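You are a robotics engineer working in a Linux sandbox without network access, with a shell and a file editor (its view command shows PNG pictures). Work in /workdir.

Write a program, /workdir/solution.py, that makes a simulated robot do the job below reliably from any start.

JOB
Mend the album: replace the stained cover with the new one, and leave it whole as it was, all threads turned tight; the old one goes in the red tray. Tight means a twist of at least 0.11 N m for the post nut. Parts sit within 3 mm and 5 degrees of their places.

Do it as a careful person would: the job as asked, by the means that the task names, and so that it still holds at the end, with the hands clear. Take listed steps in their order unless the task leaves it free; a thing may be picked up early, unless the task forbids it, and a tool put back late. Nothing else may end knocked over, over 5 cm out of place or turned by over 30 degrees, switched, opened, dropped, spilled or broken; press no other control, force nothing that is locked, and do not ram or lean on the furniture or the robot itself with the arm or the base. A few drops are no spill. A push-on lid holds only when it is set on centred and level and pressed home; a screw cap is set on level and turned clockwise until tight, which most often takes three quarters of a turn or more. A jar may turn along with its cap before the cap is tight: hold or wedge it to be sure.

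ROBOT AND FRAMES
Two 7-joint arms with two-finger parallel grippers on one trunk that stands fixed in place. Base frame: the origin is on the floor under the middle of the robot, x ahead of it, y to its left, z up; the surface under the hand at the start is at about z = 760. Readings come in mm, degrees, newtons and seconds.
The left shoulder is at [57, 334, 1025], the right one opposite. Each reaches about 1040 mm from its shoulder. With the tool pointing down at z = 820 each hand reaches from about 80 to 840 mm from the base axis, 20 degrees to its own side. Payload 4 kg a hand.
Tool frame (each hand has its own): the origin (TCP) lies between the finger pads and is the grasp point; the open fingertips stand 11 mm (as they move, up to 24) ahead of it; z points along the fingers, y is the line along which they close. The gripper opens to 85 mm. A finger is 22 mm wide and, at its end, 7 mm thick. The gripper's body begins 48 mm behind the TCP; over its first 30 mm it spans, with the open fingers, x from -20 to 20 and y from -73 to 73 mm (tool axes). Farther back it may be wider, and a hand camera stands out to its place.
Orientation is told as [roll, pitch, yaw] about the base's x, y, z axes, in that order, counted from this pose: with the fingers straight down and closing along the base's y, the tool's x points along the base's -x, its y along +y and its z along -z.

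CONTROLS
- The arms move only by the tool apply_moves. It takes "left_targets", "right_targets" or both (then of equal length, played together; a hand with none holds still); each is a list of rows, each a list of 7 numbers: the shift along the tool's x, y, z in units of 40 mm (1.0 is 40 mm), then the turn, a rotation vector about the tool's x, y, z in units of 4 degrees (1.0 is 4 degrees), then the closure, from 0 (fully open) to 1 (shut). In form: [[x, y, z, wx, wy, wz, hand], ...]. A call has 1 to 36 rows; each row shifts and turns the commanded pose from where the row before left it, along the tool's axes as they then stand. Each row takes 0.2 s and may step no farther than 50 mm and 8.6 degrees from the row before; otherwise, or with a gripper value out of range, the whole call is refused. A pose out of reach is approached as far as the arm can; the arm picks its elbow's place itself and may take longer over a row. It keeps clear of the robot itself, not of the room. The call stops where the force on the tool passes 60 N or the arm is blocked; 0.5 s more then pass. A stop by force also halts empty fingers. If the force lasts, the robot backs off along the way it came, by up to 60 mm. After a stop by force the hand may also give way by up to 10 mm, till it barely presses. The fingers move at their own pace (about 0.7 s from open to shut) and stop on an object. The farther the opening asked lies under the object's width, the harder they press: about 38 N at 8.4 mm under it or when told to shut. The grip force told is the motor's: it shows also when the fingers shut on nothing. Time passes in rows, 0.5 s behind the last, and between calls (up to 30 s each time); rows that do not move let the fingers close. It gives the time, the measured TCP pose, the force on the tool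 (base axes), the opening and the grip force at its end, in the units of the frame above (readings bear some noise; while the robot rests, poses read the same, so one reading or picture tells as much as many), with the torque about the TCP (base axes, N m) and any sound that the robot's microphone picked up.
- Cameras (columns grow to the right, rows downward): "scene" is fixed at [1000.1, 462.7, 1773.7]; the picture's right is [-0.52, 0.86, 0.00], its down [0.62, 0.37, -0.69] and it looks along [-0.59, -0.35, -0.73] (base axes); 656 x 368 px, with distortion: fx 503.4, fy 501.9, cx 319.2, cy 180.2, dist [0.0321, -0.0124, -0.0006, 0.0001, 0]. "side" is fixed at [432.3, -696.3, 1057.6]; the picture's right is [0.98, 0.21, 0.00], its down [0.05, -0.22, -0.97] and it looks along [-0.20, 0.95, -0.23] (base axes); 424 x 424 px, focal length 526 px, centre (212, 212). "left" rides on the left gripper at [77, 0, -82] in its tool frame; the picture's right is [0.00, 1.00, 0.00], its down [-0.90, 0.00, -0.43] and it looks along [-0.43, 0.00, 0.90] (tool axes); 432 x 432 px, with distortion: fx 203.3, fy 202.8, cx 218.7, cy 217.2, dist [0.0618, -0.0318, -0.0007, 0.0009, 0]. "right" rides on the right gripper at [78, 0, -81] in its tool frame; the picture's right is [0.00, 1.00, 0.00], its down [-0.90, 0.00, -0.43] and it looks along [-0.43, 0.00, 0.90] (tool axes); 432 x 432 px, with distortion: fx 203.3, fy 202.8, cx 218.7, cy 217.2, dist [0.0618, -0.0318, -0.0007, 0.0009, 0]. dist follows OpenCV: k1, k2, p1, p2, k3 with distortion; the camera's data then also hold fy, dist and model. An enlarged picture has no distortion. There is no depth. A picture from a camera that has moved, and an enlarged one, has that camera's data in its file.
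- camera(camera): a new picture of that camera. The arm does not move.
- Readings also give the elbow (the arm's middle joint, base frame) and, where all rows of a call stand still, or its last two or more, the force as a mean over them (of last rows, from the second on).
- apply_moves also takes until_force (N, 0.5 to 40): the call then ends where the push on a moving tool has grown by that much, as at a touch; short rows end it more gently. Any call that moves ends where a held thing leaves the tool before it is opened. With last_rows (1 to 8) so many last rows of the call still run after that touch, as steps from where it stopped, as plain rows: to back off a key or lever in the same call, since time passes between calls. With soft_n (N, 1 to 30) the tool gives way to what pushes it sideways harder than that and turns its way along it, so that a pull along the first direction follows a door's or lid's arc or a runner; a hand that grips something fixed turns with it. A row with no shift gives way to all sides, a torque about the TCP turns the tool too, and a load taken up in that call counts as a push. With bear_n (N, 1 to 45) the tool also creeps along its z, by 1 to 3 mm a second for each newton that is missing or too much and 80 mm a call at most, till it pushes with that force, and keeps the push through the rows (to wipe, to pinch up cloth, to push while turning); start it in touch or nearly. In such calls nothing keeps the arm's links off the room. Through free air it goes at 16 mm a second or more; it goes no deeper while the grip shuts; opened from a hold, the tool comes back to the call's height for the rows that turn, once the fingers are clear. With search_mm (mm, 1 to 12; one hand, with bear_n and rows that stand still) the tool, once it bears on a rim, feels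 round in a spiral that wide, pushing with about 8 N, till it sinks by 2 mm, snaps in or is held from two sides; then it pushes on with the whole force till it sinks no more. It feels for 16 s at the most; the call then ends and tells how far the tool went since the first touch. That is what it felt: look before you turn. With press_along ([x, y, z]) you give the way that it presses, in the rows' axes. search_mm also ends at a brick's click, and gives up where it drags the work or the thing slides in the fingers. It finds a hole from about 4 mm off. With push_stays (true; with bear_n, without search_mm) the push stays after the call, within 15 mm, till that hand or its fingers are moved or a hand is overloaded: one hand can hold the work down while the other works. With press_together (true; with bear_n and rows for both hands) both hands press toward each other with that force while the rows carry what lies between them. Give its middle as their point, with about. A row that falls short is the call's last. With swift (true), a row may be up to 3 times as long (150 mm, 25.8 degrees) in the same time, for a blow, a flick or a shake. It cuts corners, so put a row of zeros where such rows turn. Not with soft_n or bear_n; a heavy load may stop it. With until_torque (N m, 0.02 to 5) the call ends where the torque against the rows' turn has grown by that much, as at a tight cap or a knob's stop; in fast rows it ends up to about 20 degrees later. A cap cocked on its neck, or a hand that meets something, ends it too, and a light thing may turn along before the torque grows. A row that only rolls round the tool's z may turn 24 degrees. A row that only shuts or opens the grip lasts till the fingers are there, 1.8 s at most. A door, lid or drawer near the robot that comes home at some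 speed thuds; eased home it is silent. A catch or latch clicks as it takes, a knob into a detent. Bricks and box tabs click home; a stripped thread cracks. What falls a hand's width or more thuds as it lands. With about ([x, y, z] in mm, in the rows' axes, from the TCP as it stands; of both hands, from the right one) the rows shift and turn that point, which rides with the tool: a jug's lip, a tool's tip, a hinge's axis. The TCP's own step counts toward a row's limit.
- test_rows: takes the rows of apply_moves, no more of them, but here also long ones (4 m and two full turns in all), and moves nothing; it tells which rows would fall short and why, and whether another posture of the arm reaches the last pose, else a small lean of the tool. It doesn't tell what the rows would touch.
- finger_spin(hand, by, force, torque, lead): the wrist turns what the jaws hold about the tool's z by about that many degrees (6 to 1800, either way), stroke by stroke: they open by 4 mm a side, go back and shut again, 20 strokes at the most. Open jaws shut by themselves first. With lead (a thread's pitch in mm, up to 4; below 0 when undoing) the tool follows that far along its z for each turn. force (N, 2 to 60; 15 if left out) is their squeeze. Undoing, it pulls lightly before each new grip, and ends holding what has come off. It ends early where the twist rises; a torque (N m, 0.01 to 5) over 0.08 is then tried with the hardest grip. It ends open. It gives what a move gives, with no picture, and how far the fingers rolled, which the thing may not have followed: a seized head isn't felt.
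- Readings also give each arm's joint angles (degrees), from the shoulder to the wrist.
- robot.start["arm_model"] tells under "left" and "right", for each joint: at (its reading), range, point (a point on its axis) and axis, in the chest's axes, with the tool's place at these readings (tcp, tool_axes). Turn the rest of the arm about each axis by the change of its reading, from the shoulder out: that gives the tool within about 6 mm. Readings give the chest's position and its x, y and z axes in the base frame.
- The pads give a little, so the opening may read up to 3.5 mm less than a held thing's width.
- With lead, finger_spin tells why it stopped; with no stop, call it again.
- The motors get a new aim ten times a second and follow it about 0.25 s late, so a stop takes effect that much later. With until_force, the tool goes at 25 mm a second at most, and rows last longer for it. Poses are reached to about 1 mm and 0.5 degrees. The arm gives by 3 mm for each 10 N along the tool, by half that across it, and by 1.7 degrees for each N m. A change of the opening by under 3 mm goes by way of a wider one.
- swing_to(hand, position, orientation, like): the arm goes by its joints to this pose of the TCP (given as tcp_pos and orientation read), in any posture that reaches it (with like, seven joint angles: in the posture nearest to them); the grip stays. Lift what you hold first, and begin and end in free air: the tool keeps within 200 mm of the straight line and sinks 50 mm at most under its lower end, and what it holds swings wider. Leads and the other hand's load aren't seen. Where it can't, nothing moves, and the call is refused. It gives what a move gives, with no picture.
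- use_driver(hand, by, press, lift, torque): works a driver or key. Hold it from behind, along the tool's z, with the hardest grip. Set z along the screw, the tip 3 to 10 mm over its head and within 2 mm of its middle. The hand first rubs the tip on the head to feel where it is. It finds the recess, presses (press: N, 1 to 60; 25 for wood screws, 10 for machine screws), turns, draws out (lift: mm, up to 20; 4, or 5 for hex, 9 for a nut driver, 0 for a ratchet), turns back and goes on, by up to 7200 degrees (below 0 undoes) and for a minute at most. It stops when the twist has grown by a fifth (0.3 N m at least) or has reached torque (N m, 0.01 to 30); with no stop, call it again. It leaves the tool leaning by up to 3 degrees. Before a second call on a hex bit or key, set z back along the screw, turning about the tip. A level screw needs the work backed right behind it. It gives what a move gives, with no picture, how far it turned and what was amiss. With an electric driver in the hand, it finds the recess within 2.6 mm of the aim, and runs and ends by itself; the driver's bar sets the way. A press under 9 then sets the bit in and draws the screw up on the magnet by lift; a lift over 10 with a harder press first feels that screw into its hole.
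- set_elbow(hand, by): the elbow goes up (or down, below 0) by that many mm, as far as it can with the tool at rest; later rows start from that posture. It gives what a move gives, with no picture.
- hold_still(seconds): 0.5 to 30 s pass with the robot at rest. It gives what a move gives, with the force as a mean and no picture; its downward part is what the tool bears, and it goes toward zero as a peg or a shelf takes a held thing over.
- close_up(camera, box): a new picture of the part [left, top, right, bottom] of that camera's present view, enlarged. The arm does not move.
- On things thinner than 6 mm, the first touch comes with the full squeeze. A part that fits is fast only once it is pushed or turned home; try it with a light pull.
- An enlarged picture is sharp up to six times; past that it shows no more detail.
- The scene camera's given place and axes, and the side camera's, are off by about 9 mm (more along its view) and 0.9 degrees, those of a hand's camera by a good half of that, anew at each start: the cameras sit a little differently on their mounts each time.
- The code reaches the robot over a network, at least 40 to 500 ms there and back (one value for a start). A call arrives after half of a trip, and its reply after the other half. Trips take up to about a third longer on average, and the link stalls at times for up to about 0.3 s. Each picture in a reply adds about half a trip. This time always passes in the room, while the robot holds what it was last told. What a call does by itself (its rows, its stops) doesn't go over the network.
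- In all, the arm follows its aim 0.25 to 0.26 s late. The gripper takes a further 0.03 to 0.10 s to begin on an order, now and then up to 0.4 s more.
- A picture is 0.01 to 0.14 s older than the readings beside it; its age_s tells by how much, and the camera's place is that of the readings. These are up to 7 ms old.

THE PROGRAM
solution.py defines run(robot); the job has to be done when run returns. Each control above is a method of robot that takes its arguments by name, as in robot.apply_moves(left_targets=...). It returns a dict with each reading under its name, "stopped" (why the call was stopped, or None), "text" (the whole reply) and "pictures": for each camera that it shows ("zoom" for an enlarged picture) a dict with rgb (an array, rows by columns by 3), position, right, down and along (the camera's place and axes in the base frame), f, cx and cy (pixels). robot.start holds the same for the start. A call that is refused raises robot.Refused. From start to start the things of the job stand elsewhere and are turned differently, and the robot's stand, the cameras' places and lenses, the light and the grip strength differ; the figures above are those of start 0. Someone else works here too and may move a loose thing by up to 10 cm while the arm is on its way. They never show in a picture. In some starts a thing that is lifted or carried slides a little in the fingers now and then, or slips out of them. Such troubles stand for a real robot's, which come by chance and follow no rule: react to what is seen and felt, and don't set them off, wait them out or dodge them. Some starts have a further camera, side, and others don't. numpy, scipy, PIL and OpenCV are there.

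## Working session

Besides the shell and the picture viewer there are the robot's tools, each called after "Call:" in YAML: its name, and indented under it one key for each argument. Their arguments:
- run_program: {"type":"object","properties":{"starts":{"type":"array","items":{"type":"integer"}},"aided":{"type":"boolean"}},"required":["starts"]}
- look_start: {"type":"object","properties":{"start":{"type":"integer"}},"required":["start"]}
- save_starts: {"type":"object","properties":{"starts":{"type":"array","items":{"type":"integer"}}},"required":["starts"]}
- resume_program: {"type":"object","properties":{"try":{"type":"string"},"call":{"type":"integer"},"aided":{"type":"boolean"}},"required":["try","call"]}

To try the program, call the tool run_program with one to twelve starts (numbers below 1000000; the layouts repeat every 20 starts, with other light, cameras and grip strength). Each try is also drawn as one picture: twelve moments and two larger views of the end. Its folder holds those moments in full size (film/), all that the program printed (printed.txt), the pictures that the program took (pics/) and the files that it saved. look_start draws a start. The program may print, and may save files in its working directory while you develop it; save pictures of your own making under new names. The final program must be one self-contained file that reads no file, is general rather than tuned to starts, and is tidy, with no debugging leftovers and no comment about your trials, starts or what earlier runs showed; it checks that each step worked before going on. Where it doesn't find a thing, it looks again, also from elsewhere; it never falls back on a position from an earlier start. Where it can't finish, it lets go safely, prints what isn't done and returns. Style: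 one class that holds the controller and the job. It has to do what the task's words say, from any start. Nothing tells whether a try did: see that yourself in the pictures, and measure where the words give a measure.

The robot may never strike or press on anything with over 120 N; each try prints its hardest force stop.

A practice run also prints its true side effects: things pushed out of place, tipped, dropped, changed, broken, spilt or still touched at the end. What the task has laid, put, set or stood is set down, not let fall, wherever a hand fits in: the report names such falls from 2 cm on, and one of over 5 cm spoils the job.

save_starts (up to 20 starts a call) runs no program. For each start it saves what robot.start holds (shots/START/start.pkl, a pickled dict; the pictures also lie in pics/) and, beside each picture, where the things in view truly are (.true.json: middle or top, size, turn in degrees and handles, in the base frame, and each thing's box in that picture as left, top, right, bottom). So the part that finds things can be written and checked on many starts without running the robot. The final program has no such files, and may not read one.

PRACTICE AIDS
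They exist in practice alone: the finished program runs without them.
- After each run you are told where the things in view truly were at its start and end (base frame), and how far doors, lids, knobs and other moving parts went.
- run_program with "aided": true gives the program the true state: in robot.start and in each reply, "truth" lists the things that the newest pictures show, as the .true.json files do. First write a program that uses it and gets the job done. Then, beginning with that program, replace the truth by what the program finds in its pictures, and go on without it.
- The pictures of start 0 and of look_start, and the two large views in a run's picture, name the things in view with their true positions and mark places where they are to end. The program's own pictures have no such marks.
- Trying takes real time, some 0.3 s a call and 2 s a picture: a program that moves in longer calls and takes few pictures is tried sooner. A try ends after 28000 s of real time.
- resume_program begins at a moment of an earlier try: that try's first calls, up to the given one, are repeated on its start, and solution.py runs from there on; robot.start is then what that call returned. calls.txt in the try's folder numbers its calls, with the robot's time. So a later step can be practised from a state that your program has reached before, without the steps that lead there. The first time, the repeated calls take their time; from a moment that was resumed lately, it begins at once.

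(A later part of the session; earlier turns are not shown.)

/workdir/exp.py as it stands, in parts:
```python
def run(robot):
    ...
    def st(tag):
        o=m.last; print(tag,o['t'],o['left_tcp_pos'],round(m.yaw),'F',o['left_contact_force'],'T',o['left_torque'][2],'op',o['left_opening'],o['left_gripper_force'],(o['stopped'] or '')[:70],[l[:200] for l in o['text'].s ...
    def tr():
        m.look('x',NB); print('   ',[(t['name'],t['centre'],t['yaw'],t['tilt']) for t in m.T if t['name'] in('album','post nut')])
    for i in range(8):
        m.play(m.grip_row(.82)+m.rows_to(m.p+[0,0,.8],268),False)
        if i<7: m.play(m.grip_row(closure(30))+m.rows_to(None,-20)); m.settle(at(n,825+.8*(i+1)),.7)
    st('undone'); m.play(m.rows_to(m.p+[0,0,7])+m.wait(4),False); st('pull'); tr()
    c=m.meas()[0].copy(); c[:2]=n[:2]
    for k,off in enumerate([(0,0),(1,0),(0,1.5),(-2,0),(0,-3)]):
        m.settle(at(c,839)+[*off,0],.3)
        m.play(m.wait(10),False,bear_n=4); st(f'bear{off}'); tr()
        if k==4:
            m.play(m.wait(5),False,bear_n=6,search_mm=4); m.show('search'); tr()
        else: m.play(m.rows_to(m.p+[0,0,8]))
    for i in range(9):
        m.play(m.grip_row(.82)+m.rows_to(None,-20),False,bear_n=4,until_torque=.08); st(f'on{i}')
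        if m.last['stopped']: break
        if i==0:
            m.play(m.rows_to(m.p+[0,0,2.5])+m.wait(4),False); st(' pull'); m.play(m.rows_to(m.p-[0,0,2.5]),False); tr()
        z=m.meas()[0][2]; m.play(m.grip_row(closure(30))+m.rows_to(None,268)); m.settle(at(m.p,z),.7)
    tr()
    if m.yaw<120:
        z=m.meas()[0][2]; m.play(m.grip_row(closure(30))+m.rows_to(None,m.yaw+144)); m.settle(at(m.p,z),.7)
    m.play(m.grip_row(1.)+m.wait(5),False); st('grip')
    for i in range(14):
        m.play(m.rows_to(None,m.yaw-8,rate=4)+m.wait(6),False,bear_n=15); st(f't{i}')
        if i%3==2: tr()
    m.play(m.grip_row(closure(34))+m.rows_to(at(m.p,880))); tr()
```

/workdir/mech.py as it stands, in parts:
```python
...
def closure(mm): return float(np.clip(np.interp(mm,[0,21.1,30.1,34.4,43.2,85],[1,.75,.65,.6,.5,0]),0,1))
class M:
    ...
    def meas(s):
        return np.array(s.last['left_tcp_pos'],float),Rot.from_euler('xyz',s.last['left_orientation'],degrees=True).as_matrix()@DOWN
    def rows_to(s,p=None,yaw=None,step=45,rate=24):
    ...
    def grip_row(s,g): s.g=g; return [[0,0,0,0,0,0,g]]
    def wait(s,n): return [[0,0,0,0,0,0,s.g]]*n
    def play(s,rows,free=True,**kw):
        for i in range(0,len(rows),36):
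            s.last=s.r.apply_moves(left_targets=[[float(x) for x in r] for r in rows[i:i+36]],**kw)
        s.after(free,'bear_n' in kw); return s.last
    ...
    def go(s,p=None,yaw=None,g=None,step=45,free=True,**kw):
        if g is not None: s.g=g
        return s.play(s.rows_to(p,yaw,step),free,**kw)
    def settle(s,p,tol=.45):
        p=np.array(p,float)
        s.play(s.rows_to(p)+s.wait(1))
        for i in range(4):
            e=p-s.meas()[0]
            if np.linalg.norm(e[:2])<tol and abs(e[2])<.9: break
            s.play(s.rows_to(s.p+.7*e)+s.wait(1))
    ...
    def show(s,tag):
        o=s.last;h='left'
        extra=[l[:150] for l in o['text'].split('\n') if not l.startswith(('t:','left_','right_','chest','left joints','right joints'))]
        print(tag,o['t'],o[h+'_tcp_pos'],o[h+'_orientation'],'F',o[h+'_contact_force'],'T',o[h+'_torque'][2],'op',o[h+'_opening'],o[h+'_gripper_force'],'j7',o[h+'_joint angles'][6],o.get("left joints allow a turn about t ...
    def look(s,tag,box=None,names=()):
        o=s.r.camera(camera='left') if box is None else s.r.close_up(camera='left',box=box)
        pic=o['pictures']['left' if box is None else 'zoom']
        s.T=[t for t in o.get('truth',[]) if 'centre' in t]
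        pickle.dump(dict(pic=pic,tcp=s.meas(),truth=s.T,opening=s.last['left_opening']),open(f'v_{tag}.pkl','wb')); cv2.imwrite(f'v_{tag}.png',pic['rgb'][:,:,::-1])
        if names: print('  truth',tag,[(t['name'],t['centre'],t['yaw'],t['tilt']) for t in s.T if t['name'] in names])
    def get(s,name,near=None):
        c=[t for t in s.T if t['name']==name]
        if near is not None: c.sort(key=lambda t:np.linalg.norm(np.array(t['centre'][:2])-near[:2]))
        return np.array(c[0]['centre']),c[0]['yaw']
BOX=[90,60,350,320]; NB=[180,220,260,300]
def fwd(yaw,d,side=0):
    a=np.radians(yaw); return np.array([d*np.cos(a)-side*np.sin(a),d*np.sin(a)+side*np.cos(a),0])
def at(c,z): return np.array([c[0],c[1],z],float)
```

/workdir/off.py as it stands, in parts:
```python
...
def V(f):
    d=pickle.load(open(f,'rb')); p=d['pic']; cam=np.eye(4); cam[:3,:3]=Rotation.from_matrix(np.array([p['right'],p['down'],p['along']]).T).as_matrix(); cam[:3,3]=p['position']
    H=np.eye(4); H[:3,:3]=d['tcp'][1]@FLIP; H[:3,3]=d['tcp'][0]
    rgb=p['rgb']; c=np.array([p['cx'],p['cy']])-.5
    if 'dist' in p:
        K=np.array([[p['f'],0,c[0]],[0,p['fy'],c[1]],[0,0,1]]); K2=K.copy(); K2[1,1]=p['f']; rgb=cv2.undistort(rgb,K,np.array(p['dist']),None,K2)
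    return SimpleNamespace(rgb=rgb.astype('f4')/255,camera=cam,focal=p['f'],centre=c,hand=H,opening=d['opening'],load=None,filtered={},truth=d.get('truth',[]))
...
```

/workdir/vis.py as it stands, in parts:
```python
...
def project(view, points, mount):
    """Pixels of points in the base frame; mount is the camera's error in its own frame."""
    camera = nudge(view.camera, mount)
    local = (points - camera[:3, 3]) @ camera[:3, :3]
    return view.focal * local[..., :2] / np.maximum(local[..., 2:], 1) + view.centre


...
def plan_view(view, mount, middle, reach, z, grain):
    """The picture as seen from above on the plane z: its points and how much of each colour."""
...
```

```bash
cd /workdir && head -20 runs/010_start1/printed.txt | cut -c1-330
```

```text
  truth alb [('album', [528.0, 35.0, 784.0], -85.0, 0), ('post nut', [482.0, 74.0, 805.0], -85.0, 0), ('post nut', [565.0, 82.0, 805.0], -85.0, 0)]
undone 107.0 [482.3, 73.7, 832.2] 268 F [-0.8, 0.2, 0.3] T -0.01 op 20.7 33.1  
pull 108.7 [482.1, 74.3, 839.3] 268 F [0.9, 0.1, -0.5] T 0.01 op 20.7 33.4  
    [('album', [530.0, 37.0, 784.0], -81.0, 0), ('post nut', [482.0, 73.0, 819.0], 51.0, 0), ('post nut', [565.0, 86.0, 805.0], -81.0, 0)]
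bear(0, 0) 116.8 [481.3, 73.4, 831.5] 268 F [-1.7, 0.8, 4.5] T -0.02 op 20.7 33.8  
    [('album', [529.0, 37.0, 784.0], -81.0, 0), ('post nut', [481.0, 73.0, 811.0], 51.0, 0), ('post nut', [564.0, 86.0, 805.0], -81.0, 0)]
bear(1, 0) 125.9 [482.8, 74.1, 834.7] 268 F [0.1, -0.1, 4.7] T 0.01 op 20.7 33.2  
    [('album', [529.0, 38.0, 784.0], -81.0, 0), ('post nut', [483.0, 73.0, 814.0], 51.0, 1), ('post nut', [564.0, 87.0, 805.0], -81.0, 0)]
bear(0, 1.5) 134.9 [481.8, 75.4, 831.7] 268 F [-0.3, 0.4, 2.8] T -0.05 op 20.7 32.3  
    [('album', [530.0, 38.0, 784.0], -81.0, 0), ('post nut', [482.0, 74.0, 811.0], 51.0, 0), ('post nut', [565.0, 87.0, 805.0], -81.0, 0)]
bear(-2, 0) 142.0 [480.5, 73.9, 834.7] 268 F [-1.6, 1.1, 3.4] T -0.01 op 20.7 32.7  
    [('album', [528.0, 40.0, 784.0], -81.0, 0), ('post nut', [480.0, 73.0, 814.0], 52.0, 2), ('post nut', [563.0, 89.0, 805.0], -81.0, 0)]
bear(0, -3) 151.0 [482.3, 71.1, 834.9] 268 F [-1.5, 0.7, 3.3] T 0.04 op 20.7 32.8  
    [('album', [528.0, 40.0, 784.0], -81.0, 0), ('post nut', [482.0, 70.0, 814.0], 52.0, 1), ('post nut', [563.0, 89.0, 805.0], -81.0, 0)]
search 161.7 [483.1, 64.3, 825.6] [0.2, 0.0, -92.1] F [-0.5, -0.3, 0.3] T 0.0 op 20.7 33.8 j7 -77.6 [340.0, -110.0] ['the left tool went since the first touch: [0.8, -6.4, -9.0]', 'stopped in row 5 (left hand): it sank and bears again, or is held from two sides; the commanded pose is now the measured one']
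    [('album', [528.0, 40.0, 784.0], -81.0, 0), ('post nut', [483.0, 64.0, 805.0], 52.0, 2), ('post nut', [563.0, 89.0, 805.0], -81.0, 0)]
on0 166.4 [483.4, 64.5, 825.8] 143 F [0.4, -0.3, 0.3] T 0.02 op 20.7 33.2 stopped in row 8 (left hand): the torque grew by the amount asked; the 
    [('album', [547.0, 33.0, 784.0], -89.0, 0), ('post nut', [483.0, 65.0, 806.0], -74.0, 2), ('post nut', [589.0, 76.0, 805.0], -89.0, 0)]
grip 168.5 [483.5, 64.4, 825.8] 143 F [0.3, 0.8, -0.3] T 0.03 op 20.7 42.1  
t0 170.9 [483.1, 65.5, 825.6] 135 F [-6.0, 3.4, 15.7] T 0.15 op 20.7 42.4  
```

```bash
cd /workdir
python3 - <<'EOF'
s=open('/workdir/exp.py').read()
a=s.index("    for k,off in"); b=s.index("    for i in range(9)")
s=s[:a]+'''    for k,off in enumerate([(1.6,0),(0,0)]):
        m.settle(at(c,837.5)+[*off,0],.3)
        m.go(at(m.p,828),step=1.5,until_force=2.5); st(f'touch{off}'); tr()
        if m.meas()[0][2]>833:
            m.play(m.wait(2),False,bear_n=6,search_mm=2); m.show('search'); tr()
        c=m.meas()[0].copy()
        if k==0: m.play(m.rows_to(m.p+[0,0,8]))
'''+s[b:]
s=s.replace("    for i in range(14):","    for i in range(16):").replace("m.rows_to(None,m.yaw-8,rate=4)","m.rows_to(None,m.yaw-(4 if i<8 else 12),rate=4)").replace("if i%3==2: tr()","if i%4==3: tr()")
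open('/workdir/exp.py','w').write(s)
EOF
cat mech.py exp.py > solution.py
```

```text
(no output)
```

Call:
run_program:
  starts: [1,2]
  aided: true

```text
start 1: the program ran to its end; ended at 200 s after 80 calls; force stops 0; side effects: none; picture: runs/011_start1/film.png
truly, at the start (base frame, mm): album middle [528.0, 35.0, 784.0], turned -85.0 degrees; new cover middle [447.0, 220.0, 777.0], turned -82.0 degrees; spine strip middle [524.0, 78.0, 796.0], turned -85.0 degrees; post nut middle [482.0, 74.0, 805.0], turned -85.0 degrees; post nut middle [565.0, 82.0, 805.0], turned -85.0 degrees; stained cover middle [528.0, 35.0, 787.0], turned -85.0 degrees; red tray top [477.0, -170.0, 764.0], turned -90.0 degrees; red tray middle [477.0, -170.0, 771.0], turned -90.0 degrees; cover rest middle [447.0, 220.0, 766.0], turned 8.0 degrees; cover board middle [715.0, 170.0, 761.0], turned -87.0 degrees; blank board middle [715.0, -80.0, 761.0], turned 2.0 degrees
truly, at the end (base frame, mm): album middle [528.0, 39.0, 784.0], turned -81.0 degrees; new cover middle [447.0, 220.0, 777.0], turned -82.0 degrees; spine strip middle [521.0, 82.0, 796.0], turned -81.0 degrees; post nut middle [479.0, 75.0, 811.0], turned -173.0 degrees; post nut middle [562.0, 89.0, 805.0], turned -81.0 degrees; stained cover middle [528.0, 39.0, 787.0], turned -81.0 degrees; red tray top [477.0, -170.0, 764.0], turned -90.0 degrees; cover rest middle [447.0, 220.0, 766.0], turned 8.0 degrees; red tray middle [477.0, -170.0, 771.0], turned -90.0 degrees; blank board middle [720.0, 20.0, 761.0], turned -3.0 degrees; cover board middle [715.0, 170.0, 761.0], turned -87.0 degrees; blank board middle [715.0, -80.0, 761.0], turned 2.0 degrees; eraser middle [830.0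, 110.0, 766.0], turned -70.0 degrees; bone folder middle [825.0, 238.0, 763.0], turned -82.0 degrees; pencil middle [845.0, -50.0, 764.0], turned 82.0 degrees; ruler middle [895.0, 50.0, 761.0], turned -88.0 degrees
 left tool went since the first touch: [-2.9, -0.5, -3.8]']
    [('album', [527.0, 40.0, 784.0], -81.0, 0), ('post nut', [479.0, 76.0, 811.0], 53.0, 0), ('post nut', [562.0, 89.0, 805.0], -81.0, 0)]
on0 151.2 [477.8, 75.1, 829.6] -189 F [0.1, 0.6, 1.1] T -0.01 op 20.6 33.2 stopped in row 7 (left hand): the torque grew by the amount asked; the 
    [('album', [526.0, 40.0, 784.0], -80.0, 0), ('post nut', [477.0, 75.0, 811.0], -45.0, 0), ('post nut', [560.0, 89.0, 805.0], -80.0, 0)]
grip 158.2 [477.5, 74.6, 829.5] -45 F [-0.4, -1.3, 0.4] T 0.04 op 20.8 42.9  
t0 160.2 [477.6, 74.7, 829.4] -49 F [-5.6, 0.4, 14.0] T 0.0 op 20.8 43.1  
t1 162.2 [477.7, 74.7, 829.4] -53 F [-3.5, 0.4, 13.8] T 0.01 op 20.8 43.1  
t2 164.4 [477.9, 74.6, 829.4] -57 F [-3.9, 1.1, 14.9] T 0.02 op 20.8 43.0  
t3 166.7 [478.0, 74.6, 829.3] -61 F [-4.7, 0.4, 15.3] T 0.01 op 20.8 42.8  
    [('album', [526.0, 40.0, 784.0], -80.0, 0), ('post nut', [478.0, 75.0, 811.0], -61.0, 0), ('post nut', [561.0, 89.0, 805.0], -80.0, 0)]
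t4 169.1 [478.1, 74.5, 829.3] -65 F [-3.2, -0.5, 16.2] T 0.05 op 20.8 43.2  
t5 171.4 [478.2, 74.7, 829.1] -69 F [-3.2, -0.5, 15.2] T 0.05 op 20.8 43.1  
t6 173.6 [478.3, 74.6, 829.0] -73 F [-4.8, -0.1, 15.5] T 0.02 op 20.8 43.0  
t7 175.8 [478.2, 74.6, 828.8] -77 F [-1.4, -0.7, 14.3] T 0.02 op 20.8 43.0  
    [('album', [527.0, 40.0, 784.0], -80.0, 0), ('post nut', [478.0, 75.0, 811.0], -77.0, 0), ('post nut', [561.0, 89.0, 805.0], -80.0, 0)]
t8 178.7 [478.3, 74.5, 828.3] -89 F [-2.7, -0.8, 15.3] T 0.0 op 20.8 43.4  
t9 181.3 [478.6, 74.8, 828.2] -101 F [-2.1, 1.1, 13.0] T 0.01 op 20.8 43.0  
t10 184.0 [478.7, 74.8, 828.1] -113 F [-3.5, 0.2, 16.0] T -0.01 op 20.8 42.9  
t11 186.6 [478.7, 74.8, 827.9] -125 F [-2.8, 1.3, 14.8] T 0.0 op 20.8 43.2  
    [('album', [527.0, 39.0, 784.0], -80.0, 0), ('post nut', [479.0, 75.0, 811.0], -125.0, 0), ('post nut', [562.0, 89.0, 805.0], -80.0, 0)]
t12 189.2 [478.8, 74.9, 827.8] -137 F [-3.0, 0.7, 16.2] T 0.03 op 20.8 43.1  
t13 191.8 [479.0, 74.9, 827.7] -149 F [-2.7, 0.8, 15.8] T 0.07 op 20.8 43.2  
t14 194.5 [479.1, 74.7, 827.3] -161 F [-3.9, 0.9, 16.2] T -0.01 op 20.8 43.1  
t15 197.1 [479.2, 74.8, 827.0] -173 F [-1.9, 1.7, 14.9] T 0.01 op 20.8 42.5  
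    [('album', [528.0, 39.0, 784.0], -81.0, 0), ('post nut', [479.0, 75.0, 811.0], -173.0, 0), ('post nut', [562.0, 89.0, 805.0], -81.0, 0)]
    [('album', [528.0, 39.0, 784.0], -81.0, 0), ('post nut', [479.0, 75.0, 811.0], -173.0, 0), ('post nut', [562.0, 89.0, 805.0], -81.0, 0)]

start 2: the program ran to its end; ended at 198 s after 88 calls; force stops 0; side effects: none; picture: runs/011_start2/film.png
truly, at the start (base frame, mm): album middle [388.0, 83.0, 784.0], turned -55.0 degrees; new cover middle [431.0, 265.0, 777.0], turned -68.0 degrees; spine strip middle [363.0, 118.0, 796.0], turned -55.0 degrees; post nut middle [329.0, 94.0, 805.0], turned -55.0 degrees; post nut middle [398.0, 142.0, 805.0], turned -55.0 degrees; stained cover middle [388.0, 83.0, 787.0], turned -55.0 degrees; red tray top [377.0, -120.0, 764.0], turned -90.0 degrees; red tray middle [377.0, -120.0, 771.0], turned -90.0 degrees; blank board middle [615.0, -30.0, 761.0], turned 2.0 degrees; cover board middle [615.0, 220.0, 761.0], turned -87.0 degrees; blank board middle [620.0, 70.0, 761.0], turned -3.0 degrees; bone folder middle [725.0, 288.0, 763.0], turned -82.0 degrees
truly, at the end (base frame, mm): album middle [387.0, 95.0, 784.0], turned -47.0 degrees; new cover middle [431.0, 265.0, 777.0], turned -68.0 degrees; spine strip middle [357.0, 126.0, 796.0], turned -47.0 degrees; post nut middle [327.0, 97.0, 811.0], turned -44.0 degrees; post nut middle [388.0, 155.0, 805.0], turned -46.0 degrees; stained cover middle [387.0, 95.0, 787.0], turned -47.0 degrees; red tray top [377.0, -120.0, 764.0], turned -90.0 degrees; red tray middle [377.0, -120.0, 771.0], turned -90.0 degrees; blank board middle [620.0, 70.0, 761.0], turned -3.0 degrees; cover board middle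 [615.0, 220.0, 761.0], turned -87.0 degrees; blank board middle [615.0, -30.0, 761.0], turned 2.0 degrees; red thread middle [618.0, -551.0, 763.0]; red thread tail middle [608.0, -571.0, 763.0]; eraser middle [730.0, 160.0, 766.0], turned -70.0 degrees; pencil middle [745.0, 0.0, 764.0], turned 82.0 degrees
 -73.0 [360.0, -120.0] ['the left tool went since the first touch: [-0.8, 4.0, -3.6]']
    [('album', [387.0, 95.0, 784.0], -46.0, 0), ('post nut', [327.0, 97.0, 811.0], 87.0, 0), ('post nut', [387.0, 155.0, 805.0], -46.0, 0)]
on0 145.8 [326.8, 98.5, 829.8] -92 F [-0.8, 0.5, 0.1] T -0.01 op 21.3 20.2 stopped in row 3 (left hand): the torque grew by the amount asked; the 
    [('album', [387.0, 95.0, 784.0], -46.0, 0), ('post nut', [327.0, 97.0, 811.0], 86.0, 0), ('post nut', [387.0, 155.0, 805.0], -46.0, 0)]
grip 156.1 [326.5, 97.2, 829.5] 37 F [1.0, -2.0, 0.6] T -0.03 op 22.2 34.6  
t0 158.1 [326.6, 97.2, 829.3] 33 F [-1.5, 2.7, 14.7] T 0.02 op 22.2 34.7  
t1 160.3 [326.8, 97.2, 828.6] 29 F [-1.2, 1.7, 14.7] T 0.04 op 22.2 34.9  
t2 162.4 [326.8, 97.1, 828.2] 25 F [0.7, 0.0, 14.1] T -0.01 op 21.6 35.0  
t3 164.6 [326.8, 97.1, 828.2] 21 F [0.0, 0.7, 14.1] T 0.04 op 21.6 34.5  
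    [('album', [387.0, 95.0, 784.0], -46.0, 0), ('post nut', [327.0, 97.0, 811.0], 70.0, 0), ('post nut', [387.0, 155.0, 805.0], -46.0, 0)]
t4 166.9 [326.8, 97.0, 828.1] 17 F [-0.4, 1.6, 15.7] T 0.03 op 21.6 35.2  
t5 169.1 [326.9, 97.1, 828.1] 13 F [-0.1, -0.3, 15.0] T 0.01 op 21.6 34.8  
t6 171.2 [327.0, 97.0, 828.0] 9 F [-0.1, 1.4, 13.4] T 0.0 op 21.6 34.7  
t7 173.4 [326.9, 97.0, 827.9] 5 F [-0.2, 0.8, 16.0] T -0.02 op 21.6 34.8  
    [('album', [387.0, 95.0, 784.0], -46.0, 0), ('post nut', [327.0, 97.0, 811.0], 53.0, 0), ('post nut', [388.0, 155.0, 805.0], -46.0, 0)]
t8 176.1 [327.0, 96.9, 827.9] -7 F [-0.6, 2.0, 14.5] T 0.02 op 21.6 34.9  
t9 178.6 [326.9, 96.9, 827.8] -19 F [-0.2, -0.3, 14.7] T 0.04 op 21.6 34.9  
t10 181.2 [327.0, 96.8, 827.7] -31 F [-0.8, 1.0, 17.1] T 0.05 op 21.6 34.6  
t11 183.8 [326.9, 96.8, 827.7] -43 F [-0.2, 0.2, 16.1] T 0.03 op 21.6 34.2  
    [('album', [387.0, 95.0, 784.0], -46.0, 0), ('post nut', [327.0, 97.0, 811.0], 5.0, 0), ('post nut', [388.0, 155.0, 805.0], -46.0, 0)]
t12 186.4 [327.0, 96.7, 827.6] -55 F [-0.6, 1.5, 13.8] T 0.0 op 21.6 34.4  
t13 189.0 [326.9, 96.8, 827.6] -67 F [0.3, 0.9, 13.7] T 0.04 op 21.6 34.5  
t14 191.6 [327.0, 96.7, 827.4] -79 F [0.5, 0.7, 14.4] T 0.01 op 21.6 34.8  
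t15 194.1 [326.8, 96.8, 827.3] -91 F [-0.6, 0.0, 17.3] T 0.0 op 21.6 35.2  
    [('album', [387.0, 95.0, 784.0], -46.0, 0), ('post nut', [327.0, 97.0, 811.0], -44.0, 0), ('post nut', [388.0, 155.0, 805.0], -46.0, 0)]
    [('album', [387.0, 95.0, 784.0], -47.0, 0), ('post nut', [327.0, 97.0, 811.0], -44.0, 0), ('post nut', [388.0, 155.0, 805.0], -46.0, 0)]
```

```bash
cd /workdir && for d in runs/011*; do echo $d; head -32 $d/printed.txt | cut -c1-300 | sed "s/'post nut'/n/g; s/\.0\b//g"; done
```

```text
runs/011_start1
  truth alb [('album', [528, 35, 784], -85, 0), (n, [482, 74, 805], -85, 0), (n, [565, 82, 805], -85, 0)]
undone 95.3 [482.2, 73.2, 834.3] 268 F [-0.7, 0.8, 3] T 0.02 op 20.6 32.9  
pull 96.9 [482.6, 74.1, 839] 268 F [0.2, -0.6, 0.1] T -0.01 op 20.6 32.6  
    [('album', [530, 38, 784], -80, 0), (n, [483, 73, 819], 52, 0), (n, [564, 88, 805], -80, 0)]
touch(1.6, 0) 104 [484, 73.9, 834.7] 268 F [0.2, 0.8, 0.6] T 0.03 op 20.6 33 stopped in row 5 (left hand): the force on the tool changed by as much 
    [('album', [530, 38, 784], -80, 0), (n, [484, 73, 815], 52, 0), (n, [564, 88, 805], -80, 0)]
search 121.5 [481.9, 77.4, 830.7] [-0.2, 0.3, -91.5] F [-0.7, 4.1, 6.8] T 0.04 op 20.6 33.7 j7 -78 [340, -110] ['the left tool went since the first touch: [-2, 3.6, -4]']
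    [('album', [530, 41, 784], -81, 0), (n, [482, 77, 811], 52, 0), (n, [565, 90, 805], -81, 0)]
touch(0, 0) 129.7 [481.8, 76.5, 833.6] 268 F [-0.9, 0.2, 0.5] T -0.01 op 20.6 33.1 stopped in row 5 (left hand): the force on the tool changed by as much 
    [('album', [529, 39, 784], -80, 0), (n, [482, 76, 815], 52, 1), (n, [563, 89, 805], -80, 0)]
search 147.2 [478.5, 76.8, 829.7] [0.2, -0.4, -91.2] F [2.5, 2.5, 4.4] T -0.03 op 20.6 34 j7 -78.9 [340, -110] ['the left tool went since the first touch: [-2.9, -0.5, -3.8]']
    [('album', [527, 40, 784], -81, 0), (n, [479, 76, 811], 53, 0), (n, [562, 89, 805], -81, 0)]
on0 151.2 [477.8, 75.1, 829.6] -189 F [0.1, 0.6, 1.1] T -0.01 op 20.6 33.2 stopped in row 7 (left hand): the torque grew by the amount asked; the 
    [('album', [526, 40, 784], -80, 0), (n, [477, 75, 811], -45, 0), (n, [560, 89, 805], -80, 0)]
grip 158.2 [477.5, 74.6, 829.5] -45 F [-0.4, -1.3, 0.4] T 0.04 op 20.8 42.9  
t0 160.2 [477.6, 74.7, 829.4] -49 F [-5.6, 0.4, 14] T 0 op 20.8 43.1  
t1 162.2 [477.7, 74.7, 829.4] -53 F [-3.5, 0.4, 13.8] T 0.01 op 20.8 43.1  
t2 164.4 [477.9, 74.6, 829.4] -57 F [-3.9, 1.1, 14.9] T 0.02 op 20.8 43  
t3 166.7 [478, 74.6, 829.3] -61 F [-4.7, 0.4, 15.3] T 0.01 op 20.8 42.8  
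    [('album', [526, 40, 784], -80, 0), (n, [478, 75, 811], -61, 0), (n, [561, 89, 805], -80, 0)]
t4 169.1 [478.1, 74.5, 829.3] -65 F [-3.2, -0.5, 16.2] T 0.05 op 20.8 43.2  
t5 171.4 [478.2, 74.7, 829.1] -69 F [-3.2, -0.5, 15.2] T 0.05 op 20.8 43.1  
t6 173.6 [478.3, 74.6, 829] -73 F [-4.8, -0.1, 15.5] T 0.02 op 20.8 43  
t7 175.8 [478.2, 74.6, 828.8] -77 F [-1.4, -0.7, 14.3] T 0.02 op 20.8 43  
    [('album', [527, 40, 784], -80, 0), (n, [478, 75, 811], -77, 0), (n, [561, 89, 805], -80, 0)]
t8 178.7 [478.3, 74.5, 828.3] -89 F [-2.7, -0.8, 15.3] T 0 op 20.8 43.4  
t9 181.3 [478.6, 74.8, 828.2] -101 F [-2.1, 1.1, 13] T 0.01 op 20.8 43  
t10 184 [478.7, 74.8, 828.1] -113 F [-3.5, 0.2, 16] T -0.01 op 20.8 42.9  
t11 186.6 [478.7, 74.8, 827.9] -125 F [-2.8, 1.3, 14.8] T 0 op 20.8 43.2  
    [('album', [527, 39, 784], -80, 0), (n, [479, 75, 811], -125, 0), (n, [562, 89, 805], -80, 0)]
t12 189.2 [478.8, 74.9, 827.8] -137 F [-3, 0.7, 16.2] T 0.03 op 20.8 43.1  
t13 191.8 [479, 74.9, 827.7] -149 F [-2.7, 0.8, 15.8] T 0.07 op 20.8 43.2  
runs/011_start2
  truth alb [('album', [388, 83, 784], -55, 0), (n, [329, 94, 805], -55, 0), (n, [398, 142, 805], -55, 0)]
undone 95.4 [329, 94.3, 832] 268 F [0.1, -0.4, -0.6] T -0.01 op 20.7 20.4  
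pull 97 [329.1, 94.7, 838.2] 268 F [-0.2, -0.2, -0.6] T 0.01 op 20.7 20  
    [('album', [389, 94, 784], -43, 0), (n, [329, 94, 819], 88, 0), (n, [386, 155, 805], -43, 0)]
touch(1.6, 0) 102.5 [330.4, 95, 834.4] 268 F [0.4, 0, 0.2] T 0.02 op 20.7 20.1 stopped in row 5 (left hand): the force on the tool changed by as much 
    [('album', [389, 94, 784], -43, 0), (n, [330, 94, 814], 88, 0), (n, [386, 155, 805], -43, 0)]
search 119.8 [327.2, 95.1, 830.6] [0.3, 0.3, -92.7] F [1.8, 0.1, 5.5] T -0.02 op 20.7 20 j7 -71.6 [360, -120] ['the left tool went since the first touch: [-3, 0, -3.7]']
    [('album', [387, 93, 784], -45, 0), (n, [327, 94, 811], 86, 0), (n, [387, 153, 805], -45, 0)]
touch(0, 0) 127.2 [327.4, 93.9, 833.6] 268 F [-0.7, -0.8, 0.9] T 0 op 20.7 20.1 stopped in row 5 (left hand): the force on the tool changed by as much 
    [('album', [385, 93, 784], -45, 0), (n, [327, 93, 814], 87, 1), (n, [384, 153, 805], -45, 0)]
search 144.4 [326.9, 98.5, 829.8] [-0.4, 0.1, -91.8] F [-1.1, 3.1, 7.4] T -0.04 op 21.3 21 j7 -73 [360, -120] ['the left tool went since the first touch: [-0.8, 4, -3.6]']
    [('album', [387, 95, 784], -46, 0), (n, [327, 97, 811], 87, 0), (n, [387, 155, 805], -46, 0)]
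on0 145.8 [326.8, 98.5, 829.8] -92 F [-0.8, 0.5, 0.1] T -0.01 op 21.3 20.2 stopped in row 3 (left hand): the torque grew by the amount asked; the 
    [('album', [387, 95, 784], -46, 0), (n, [327, 97, 811], 86, 0), (n, [387, 155, 805], -46, 0)]
grip 156.1 [326.5, 97.2, 829.5] 37 F [1, -2, 0.6] T -0.03 op 22.2 34.6  
t0 158.1 [326.6, 97.2, 829.3] 33 F [-1.5, 2.7, 14.7] T 0.02 op 22.2 34.7  
t1 160.3 [326.8, 97.2, 828.6] 29 F [-1.2, 1.7, 14.7] T 0.04 op 22.2 34.9  
t2 162.4 [326.8, 97.1, 828.2] 25 F [0.7, 0, 14.1] T -0.01 op 21.6 35  
t3 164.6 [326.8, 97.1, 828.2] 21 F [0, 0.7, 14.1] T 0.04 op 21.6 34.5  
    [('album', [387, 95, 784], -46, 0), (n, [327, 97, 811], 70, 0), (n, [387, 155, 805], -46, 0)]
t4 166.9 [326.8, 97, 828.1] 17 F [-0.4, 1.6, 15.7] T 0.03 op 21.6 35.2  
t5 169.1 [326.9, 97.1, 828.1] 13 F [-0.1, -0.3, 15] T 0.01 op 21.6 34.8  
t6 171.2 [327, 97, 828] 9 F [-0.1, 1.4, 13.4] T 0 op 21.6 34.7  
t7 173.4 [326.9, 97, 827.9] 5 F [-0.2, 0.8, 16] T -0.02 op 21.6 34.8  
    [('album', [387, 95, 784], -46, 0), (n, [327, 97, 811], 53, 0), (n, [388, 155, 805], -46, 0)]
t8 176.1 [327, 96.9, 827.9] -7 F [-0.6, 2, 14.5] T 0.02 op 21.6 34.9  
t9 178.6 [326.9, 96.9, 827.8] -19 F [-0.2, -0.3, 14.7] T 0.04 op 21.6 34.9  
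t10 181.2 [327, 96.8, 827.7] -31 F [-0.8, 1, 17.1] T 0.05 op 21.6 34.6  
t11 183.8 [326.9, 96.8, 827.7] -43 F [-0.2, 0.2, 16.1] T 0.03 op 21.6 34.2  
    [('album', [387, 95, 784], -46, 0), (n, [327, 97, 811], 5, 0), (n, [388, 155, 805], -46, 0)]
t12 186.4 [327, 96.7, 827.6] -55 F [-0.6, 1.5, 13.8] T 0 op 21.6 34.4  
t13 189 [326.9, 96.8, 827.6] -67 F [0.3, 0.9, 13.7] T 0.04 op 21.6 34.5  
```

```bash
cd /workdir
cat > exp.py <<'EOF'

def run(robot):
    m=M(robot); m.T=[t for t in robot.start['truth'] if 'centre' in t]
    p=np.array(robot.start['right_tcp_pos']); d=(np.array([400,-400,1080])-p)/8/40
    robot.apply_moves(right_targets=[[-d[0],d[1],-d[2],0,0,0,0]]*8)
    A,ya=m.get('album')
    m.go(at(A,880)+fwd(ya+90,30,43),ya+90,g=closure(32)); m.play(m.wait(1)); m.look('alb',BOX)
    n,_=m.get('post nut',A+fwd(ya+90,-42,43))
    m.go(at(n,850),ya+90+144); m.settle(at(n,825))
    def st(tag):
        o=m.last; T=[m.r.hold_still(seconds=.5)['left_torque'][2] for _ in range(3)]; m.look('x',NB); a=m.get('album'); u=m.get('post nut',n)
        print(tag,o['left_tcp_pos'][2],'yaw',o['left_orientation'][2],'F',o['left_contact_force'],'T',o['left_torque'][2],T,o['left_opening'],'alb',a[1],'nut',u[1],'rel',(u[1]-a[1]+180)%360-180,[l[:120] for l in o['text'].split('\n') if 'crack' in l or 'heard' in l or 'sound' in l or 'stopped' in l] or '')
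    m.play(m.grip_row(1.)+m.wait(2),False); st('grip'); print(m.last['left_gripper_force'])
    for i in range(6):
        m.play(m.rows_to(None,m.yaw+4,rate=4)+m.wait(2),False); st(f'u{i}')
    m.play(m.rows_to(None,m.yaw+36)+m.wait(2),False); st('u')
    m.play(m.rows_to(None,m.yaw-30)+m.wait(2),False); st('b')
    for i in range(12):
        m.play(m.rows_to(None,m.yaw-5,rate=5)+m.wait(2),False); st(f't{i}')
    for i in range(10):
        m.play(m.rows_to(None,m.yaw-6,rate=3)+m.wait(2),False,bear_n=8 if i<5 else 16,push_stays=True); st(f'p{i}')
    m.play(m.grip_row(closure(34))+m.rows_to(at(m.p,880))); st('end')
EOF
cat mech.py exp.py > solution.py
```

```text
(no output)
```

Call:
run_program:
  starts: [3]
  aided: true

```text
start 3: the program ran to its end; ended at 182 s after 166 calls; force stops 0; side effects: none; picture: runs/012_start3/film.png
truly, at the start (base frame, mm): album middle [488.0, -36.0, 784.0], turned -104.0 degrees; new cover middle [545.0, 131.0, 777.0], turned -105.0 degrees; spine strip middle [499.0, 6.0, 796.0], turned -104.0 degrees; post nut middle [458.0, 16.0, 805.0], turned -104.0 degrees; post nut middle [540.0, -4.0, 805.0], turned -104.0 degrees; stained cover middle [488.0, -36.0, 787.0], turned -104.0 degrees; red tray top [477.0, -220.0, 764.0], turned -90.0 degrees; red tray middle [477.0, -220.0, 771.0], turned -90.0 degrees; cover board middle [715.0, 120.0, 761.0], turned -87.0 degrees; blank board middle [720.0, -30.0, 761.0], turned -3.0 degrees
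truly, at the end (base frame, mm): album middle [457.0, -47.0, 784.0], turned -136.0 degrees; new cover middle [545.0, 131.0, 777.0], turned -105.0 degrees; spine strip middle [488.0, -18.0, 796.0], turned -136.0 degrees; post nut middle [460.0, 13.0, 805.0], turned -163.0 degrees; post nut middle [517.0, -48.0, 805.0], turned -136.0 degrees; stained cover middle [457.0, -47.0, 787.0], turned -136.0 degrees; red tray top [477.0, -220.0, 764.0], turned -90.0 degrees; red tray middle [477.0, -220.0, 771.0], turned -90.0 degrees; blank board middle [720.0, -30.0, 761.0], turned -3.0 degrees; cover board middle [715.0, 120.0, 761.0], turned -87.0 degrees; blank board middle [715.0, -130.0, 761.0], turned 2.0 degrees; eraser middle [830.0, 60.0, 766.0], turned -70.0 degrees; pencil middle [845.0, -100.0, 764.0], turned 82.0 degrees; bone folder middle [825.0, 188.0, 763.0], turned -82.0 degrees
0.01, -0.03] 21.9 alb -104.0 nut -44.0 rel 60.0 
b 824.9 yaw 159.8 F [0.2, -1.0, 0.3] T -0.01 [-0.02, -0.01, 0.03] 21.9 alb -104.0 nut -74.0 rel 30.0 
t0 824.9 yaw 155.3 F [-0.5, -0.4, 0.0] T -0.05 [-0.03, -0.01, -0.02] 21.9 alb -104.0 nut -79.0 rel 25.0 
t1 824.9 yaw 149.9 F [-0.9, -0.1, 2.6] T 0.03 [0.01, -0.02, -0.01] 21.9 alb -104.0 nut -84.0 rel 20.0 
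t2 824.9 yaw 145.0 F [1.0, 1.1, 0.6] T -0.03 [0.01, 0.01, 0.03] 21.9 alb -104.0 nut -89.0 rel 15.0 
t3 824.9 yaw 140.2 F [-1.3, 0.6, 0.4] T 0.01 [0.01, -0.01, 0.03] 21.9 alb -104.0 nut -94.0 rel 10.0 
t4 824.8 yaw 135.1 F [0.1, -0.1, -0.9] T 0.0 [-0.03, 0.0, 0.0] 21.9 alb -104.0 nut -99.0 rel 5.0 
t5 824.8 yaw 130.1 F [0.7, -0.2, -0.4] T 0.07 [0.08, 0.04, 0.04] 21.9 alb -104.0 nut -104.0 rel 0.0 
t6 824.8 yaw 125.2 F [-0.3, -0.2, 0.5] T 0.08 [0.04, 0.04, 0.06] 21.9 alb -104.0 nut -109.0 rel -5.0 
t7 824.9 yaw 120.1 F [-1.1, -0.2, 2.2] T 0.1 [0.02, 0.01, 0.07] 21.9 alb -104.0 nut -114.0 rel -10.0 
t8 824.7 yaw 115.1 F [-0.7, -0.1, 2.8] T 0.05 [0.04, 0.03, 0.02] 21.9 alb -104.0 nut -114.0 rel -10.0 
t9 824.7 yaw 110.0 F [0.2, 0.9, 0.8] T -0.02 [0.0, 0.02, -0.05] 21.8 alb -104.0 nut -114.0 rel -10.0 
t10 824.7 yaw 105.2 F [-0.3, 0.5, -0.4] T -0.04 [-0.04, -0.03, -0.02] 21.2 alb -104.0 nut -114.0 rel -10.0 
t11 824.7 yaw 100.4 F [1.0, 0.9, -0.2] T 0.08 [0.09, 0.07, 0.04] 20.8 alb -105.0 nut -116.0 rel -11.0 
p0 824.5 yaw 94.3 F [-2.3, 2.8, 8.7] T 0.11 [0.1, 0.03, 0.06] 21.2 alb -105.0 nut -120.0 rel -15.0 
p1 824.1 yaw 88.4 F [-0.6, 2.3, 8.5] T 0.13 [0.08, 0.07, 0.06] 21.2 alb -105.0 nut -125.0 rel -20.0 
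p2 823.9 yaw 82.5 F [-0.2, 1.1, 7.5] T 0.2 [0.08, 0.09, 0.12] 21.2 alb -105.0 nut -129.0 rel -24.0 
p3 823.0 yaw 76.0 F [-0.1, 0.4, 6.7] T 0.11 [0.11, 0.1, 0.06] 21.9 alb -106.0 nut -130.0 rel -24.0 
p4 823.1 yaw 70.6 F [-1.2, -0.4, 8.9] T 0.27 [0.26, 0.26, 0.17] 21.9 alb -109.0 nut -134.0 rel -25.0 
p5 822.9 yaw 64.5 F [-2.3, -1.5, 14.3] T 0.42 [0.36, 0.28, 0.23] 21.9 alb -115.0 nut -140.0 rel -25.0 
p6 822.9 yaw 58.2 F [-2.5, -1.0, 16.8] T 0.23 [0.21, 0.22, 0.14] 21.9 alb -120.0 nut -146.0 rel -26.0 
p7 822.9 yaw 52.6 F [-2.3, -0.9, 15.9] T 0.4 [0.33, 0.25, 0.24] 21.9 alb -126.0 nut -152.0 rel -26.0 
p8 822.9 yaw 46.5 F [-1.6, -1.0, 16.5] T 0.41 [0.35, 0.29, 0.25] 21.9 alb -131.0 nut -158.0 rel -27.0 
p9 822.9 yaw 40.6 F [-3.0, 0.5, 18.1] T 0.42 [0.35, 0.35, 0.29] 21.9 alb -137.0 nut -163.0 rel -26.0 
end 870.1 yaw 40.0 F [-0.1, -0.8, -0.4] T 0.02 [-0.01, 0.01, 0.01] 33.8 alb -136.0 nut -163.0 rel -27.0
```

```bash
cd /workdir && for d in runs/012*; do echo $d; head -14 $d/printed.txt | cut -c1-300 | sed "s/'post nut'/n/g; s/\.0\b//g"; done
```

```text
runs/012_start3
grip 825.2 yaw 130 F [1.2, 0.7, 0.1] T 0.03 [-0.01, 0, -0.02] 21.9 alb -104 nut -104 rel 0 
31.3
u0 825.2 yaw 134 F [0.2, 1.2, 2.5] T 0 [-0.01, 0.01, 0] 21.9 alb -104 nut -100 rel 4 
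u1 825.2 yaw 137.8 F [-1.3, 0.5, 3] T -0.02 [-0.04, 0.02, -0.02] 21.9 alb -104 nut -96 rel 8 
u2 825.2 yaw 141.9 F [-0.9, 0, 2.5] T -0.01 [0.01, -0.04, -0.03] 21.9 alb -104 nut -92 rel 12 
u3 825.2 yaw 145.9 F [-1.2, -1, 2.9] T -0.03 [-0.07, -0.02, 0.02] 21.9 alb -104 nut -88 rel 16 
u4 825.2 yaw 149.8 F [-1.2, -0.2, 2.4] T 0 [-0.01, -0.04, -0.04] 21.9 alb -104 nut -84 rel 20 
u5 825.2 yaw 153.9 F [-1, 0.7, 3.3] T -0.03 [-0.03, -0.01, 0.02] 21.9 alb -104 nut -80 rel 24 
u 825.2 yaw -169.9 F [-0.8, 0.2, 2.7] T 0.01 [0.01, 0.01, -0.03] 21.9 alb -104 nut -44 rel 60 
b 824.9 yaw 159.8 F [0.2, -1, 0.3] T -0.01 [-0.02, -0.01, 0.03] 21.9 alb -104 nut -74 rel 30 
t0 824.9 yaw 155.3 F [-0.5, -0.4, 0] T -0.05 [-0.03, -0.01, -0.02] 21.9 alb -104 nut -79 rel 25 
t1 824.9 yaw 149.9 F [-0.9, -0.1, 2.6] T 0.03 [0.01, -0.02, -0.01] 21.9 alb -104 nut -84 rel 20 
t2 824.9 yaw 145 F [1, 1.1, 0.6] T -0.03 [0.01, 0.01, 0.03] 21.9 alb -104 nut -89 rel 15 
t3 824.9 yaw 140.2 F [-1.3, 0.6, 0.4] T 0.01 [0.01, -0.01, 0.03] 21.9 alb -104 nut -94 rel 10 
```

```bash
cd /workdir
cat > t1.py <<'EOF'
from off import *
ims=[]
for run in sorted(glob.glob('runs/008*'))[:6]:
    v=V(run+'/v_over.pkl')
    pts,seen,c=plan_view(v,np.zeros(6),(480,50),380,765,2.)
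    rgb=cv2.remap(v.rgb,project(v,pts,np.zeros(6)).astype('f4'),None,cv2.INTER_LINEAR)*seen[...,None]
    ims.append(np.vstack([rgb**.7,np.dstack([c['red'],c['light'],c['blue']])]))
cv2.imwrite('t.png',(np.hstack(ims[:4])[:,:,::-1]*255).astype('u1'))
EOF
python3 t1.py
```

```text
(no output)
```

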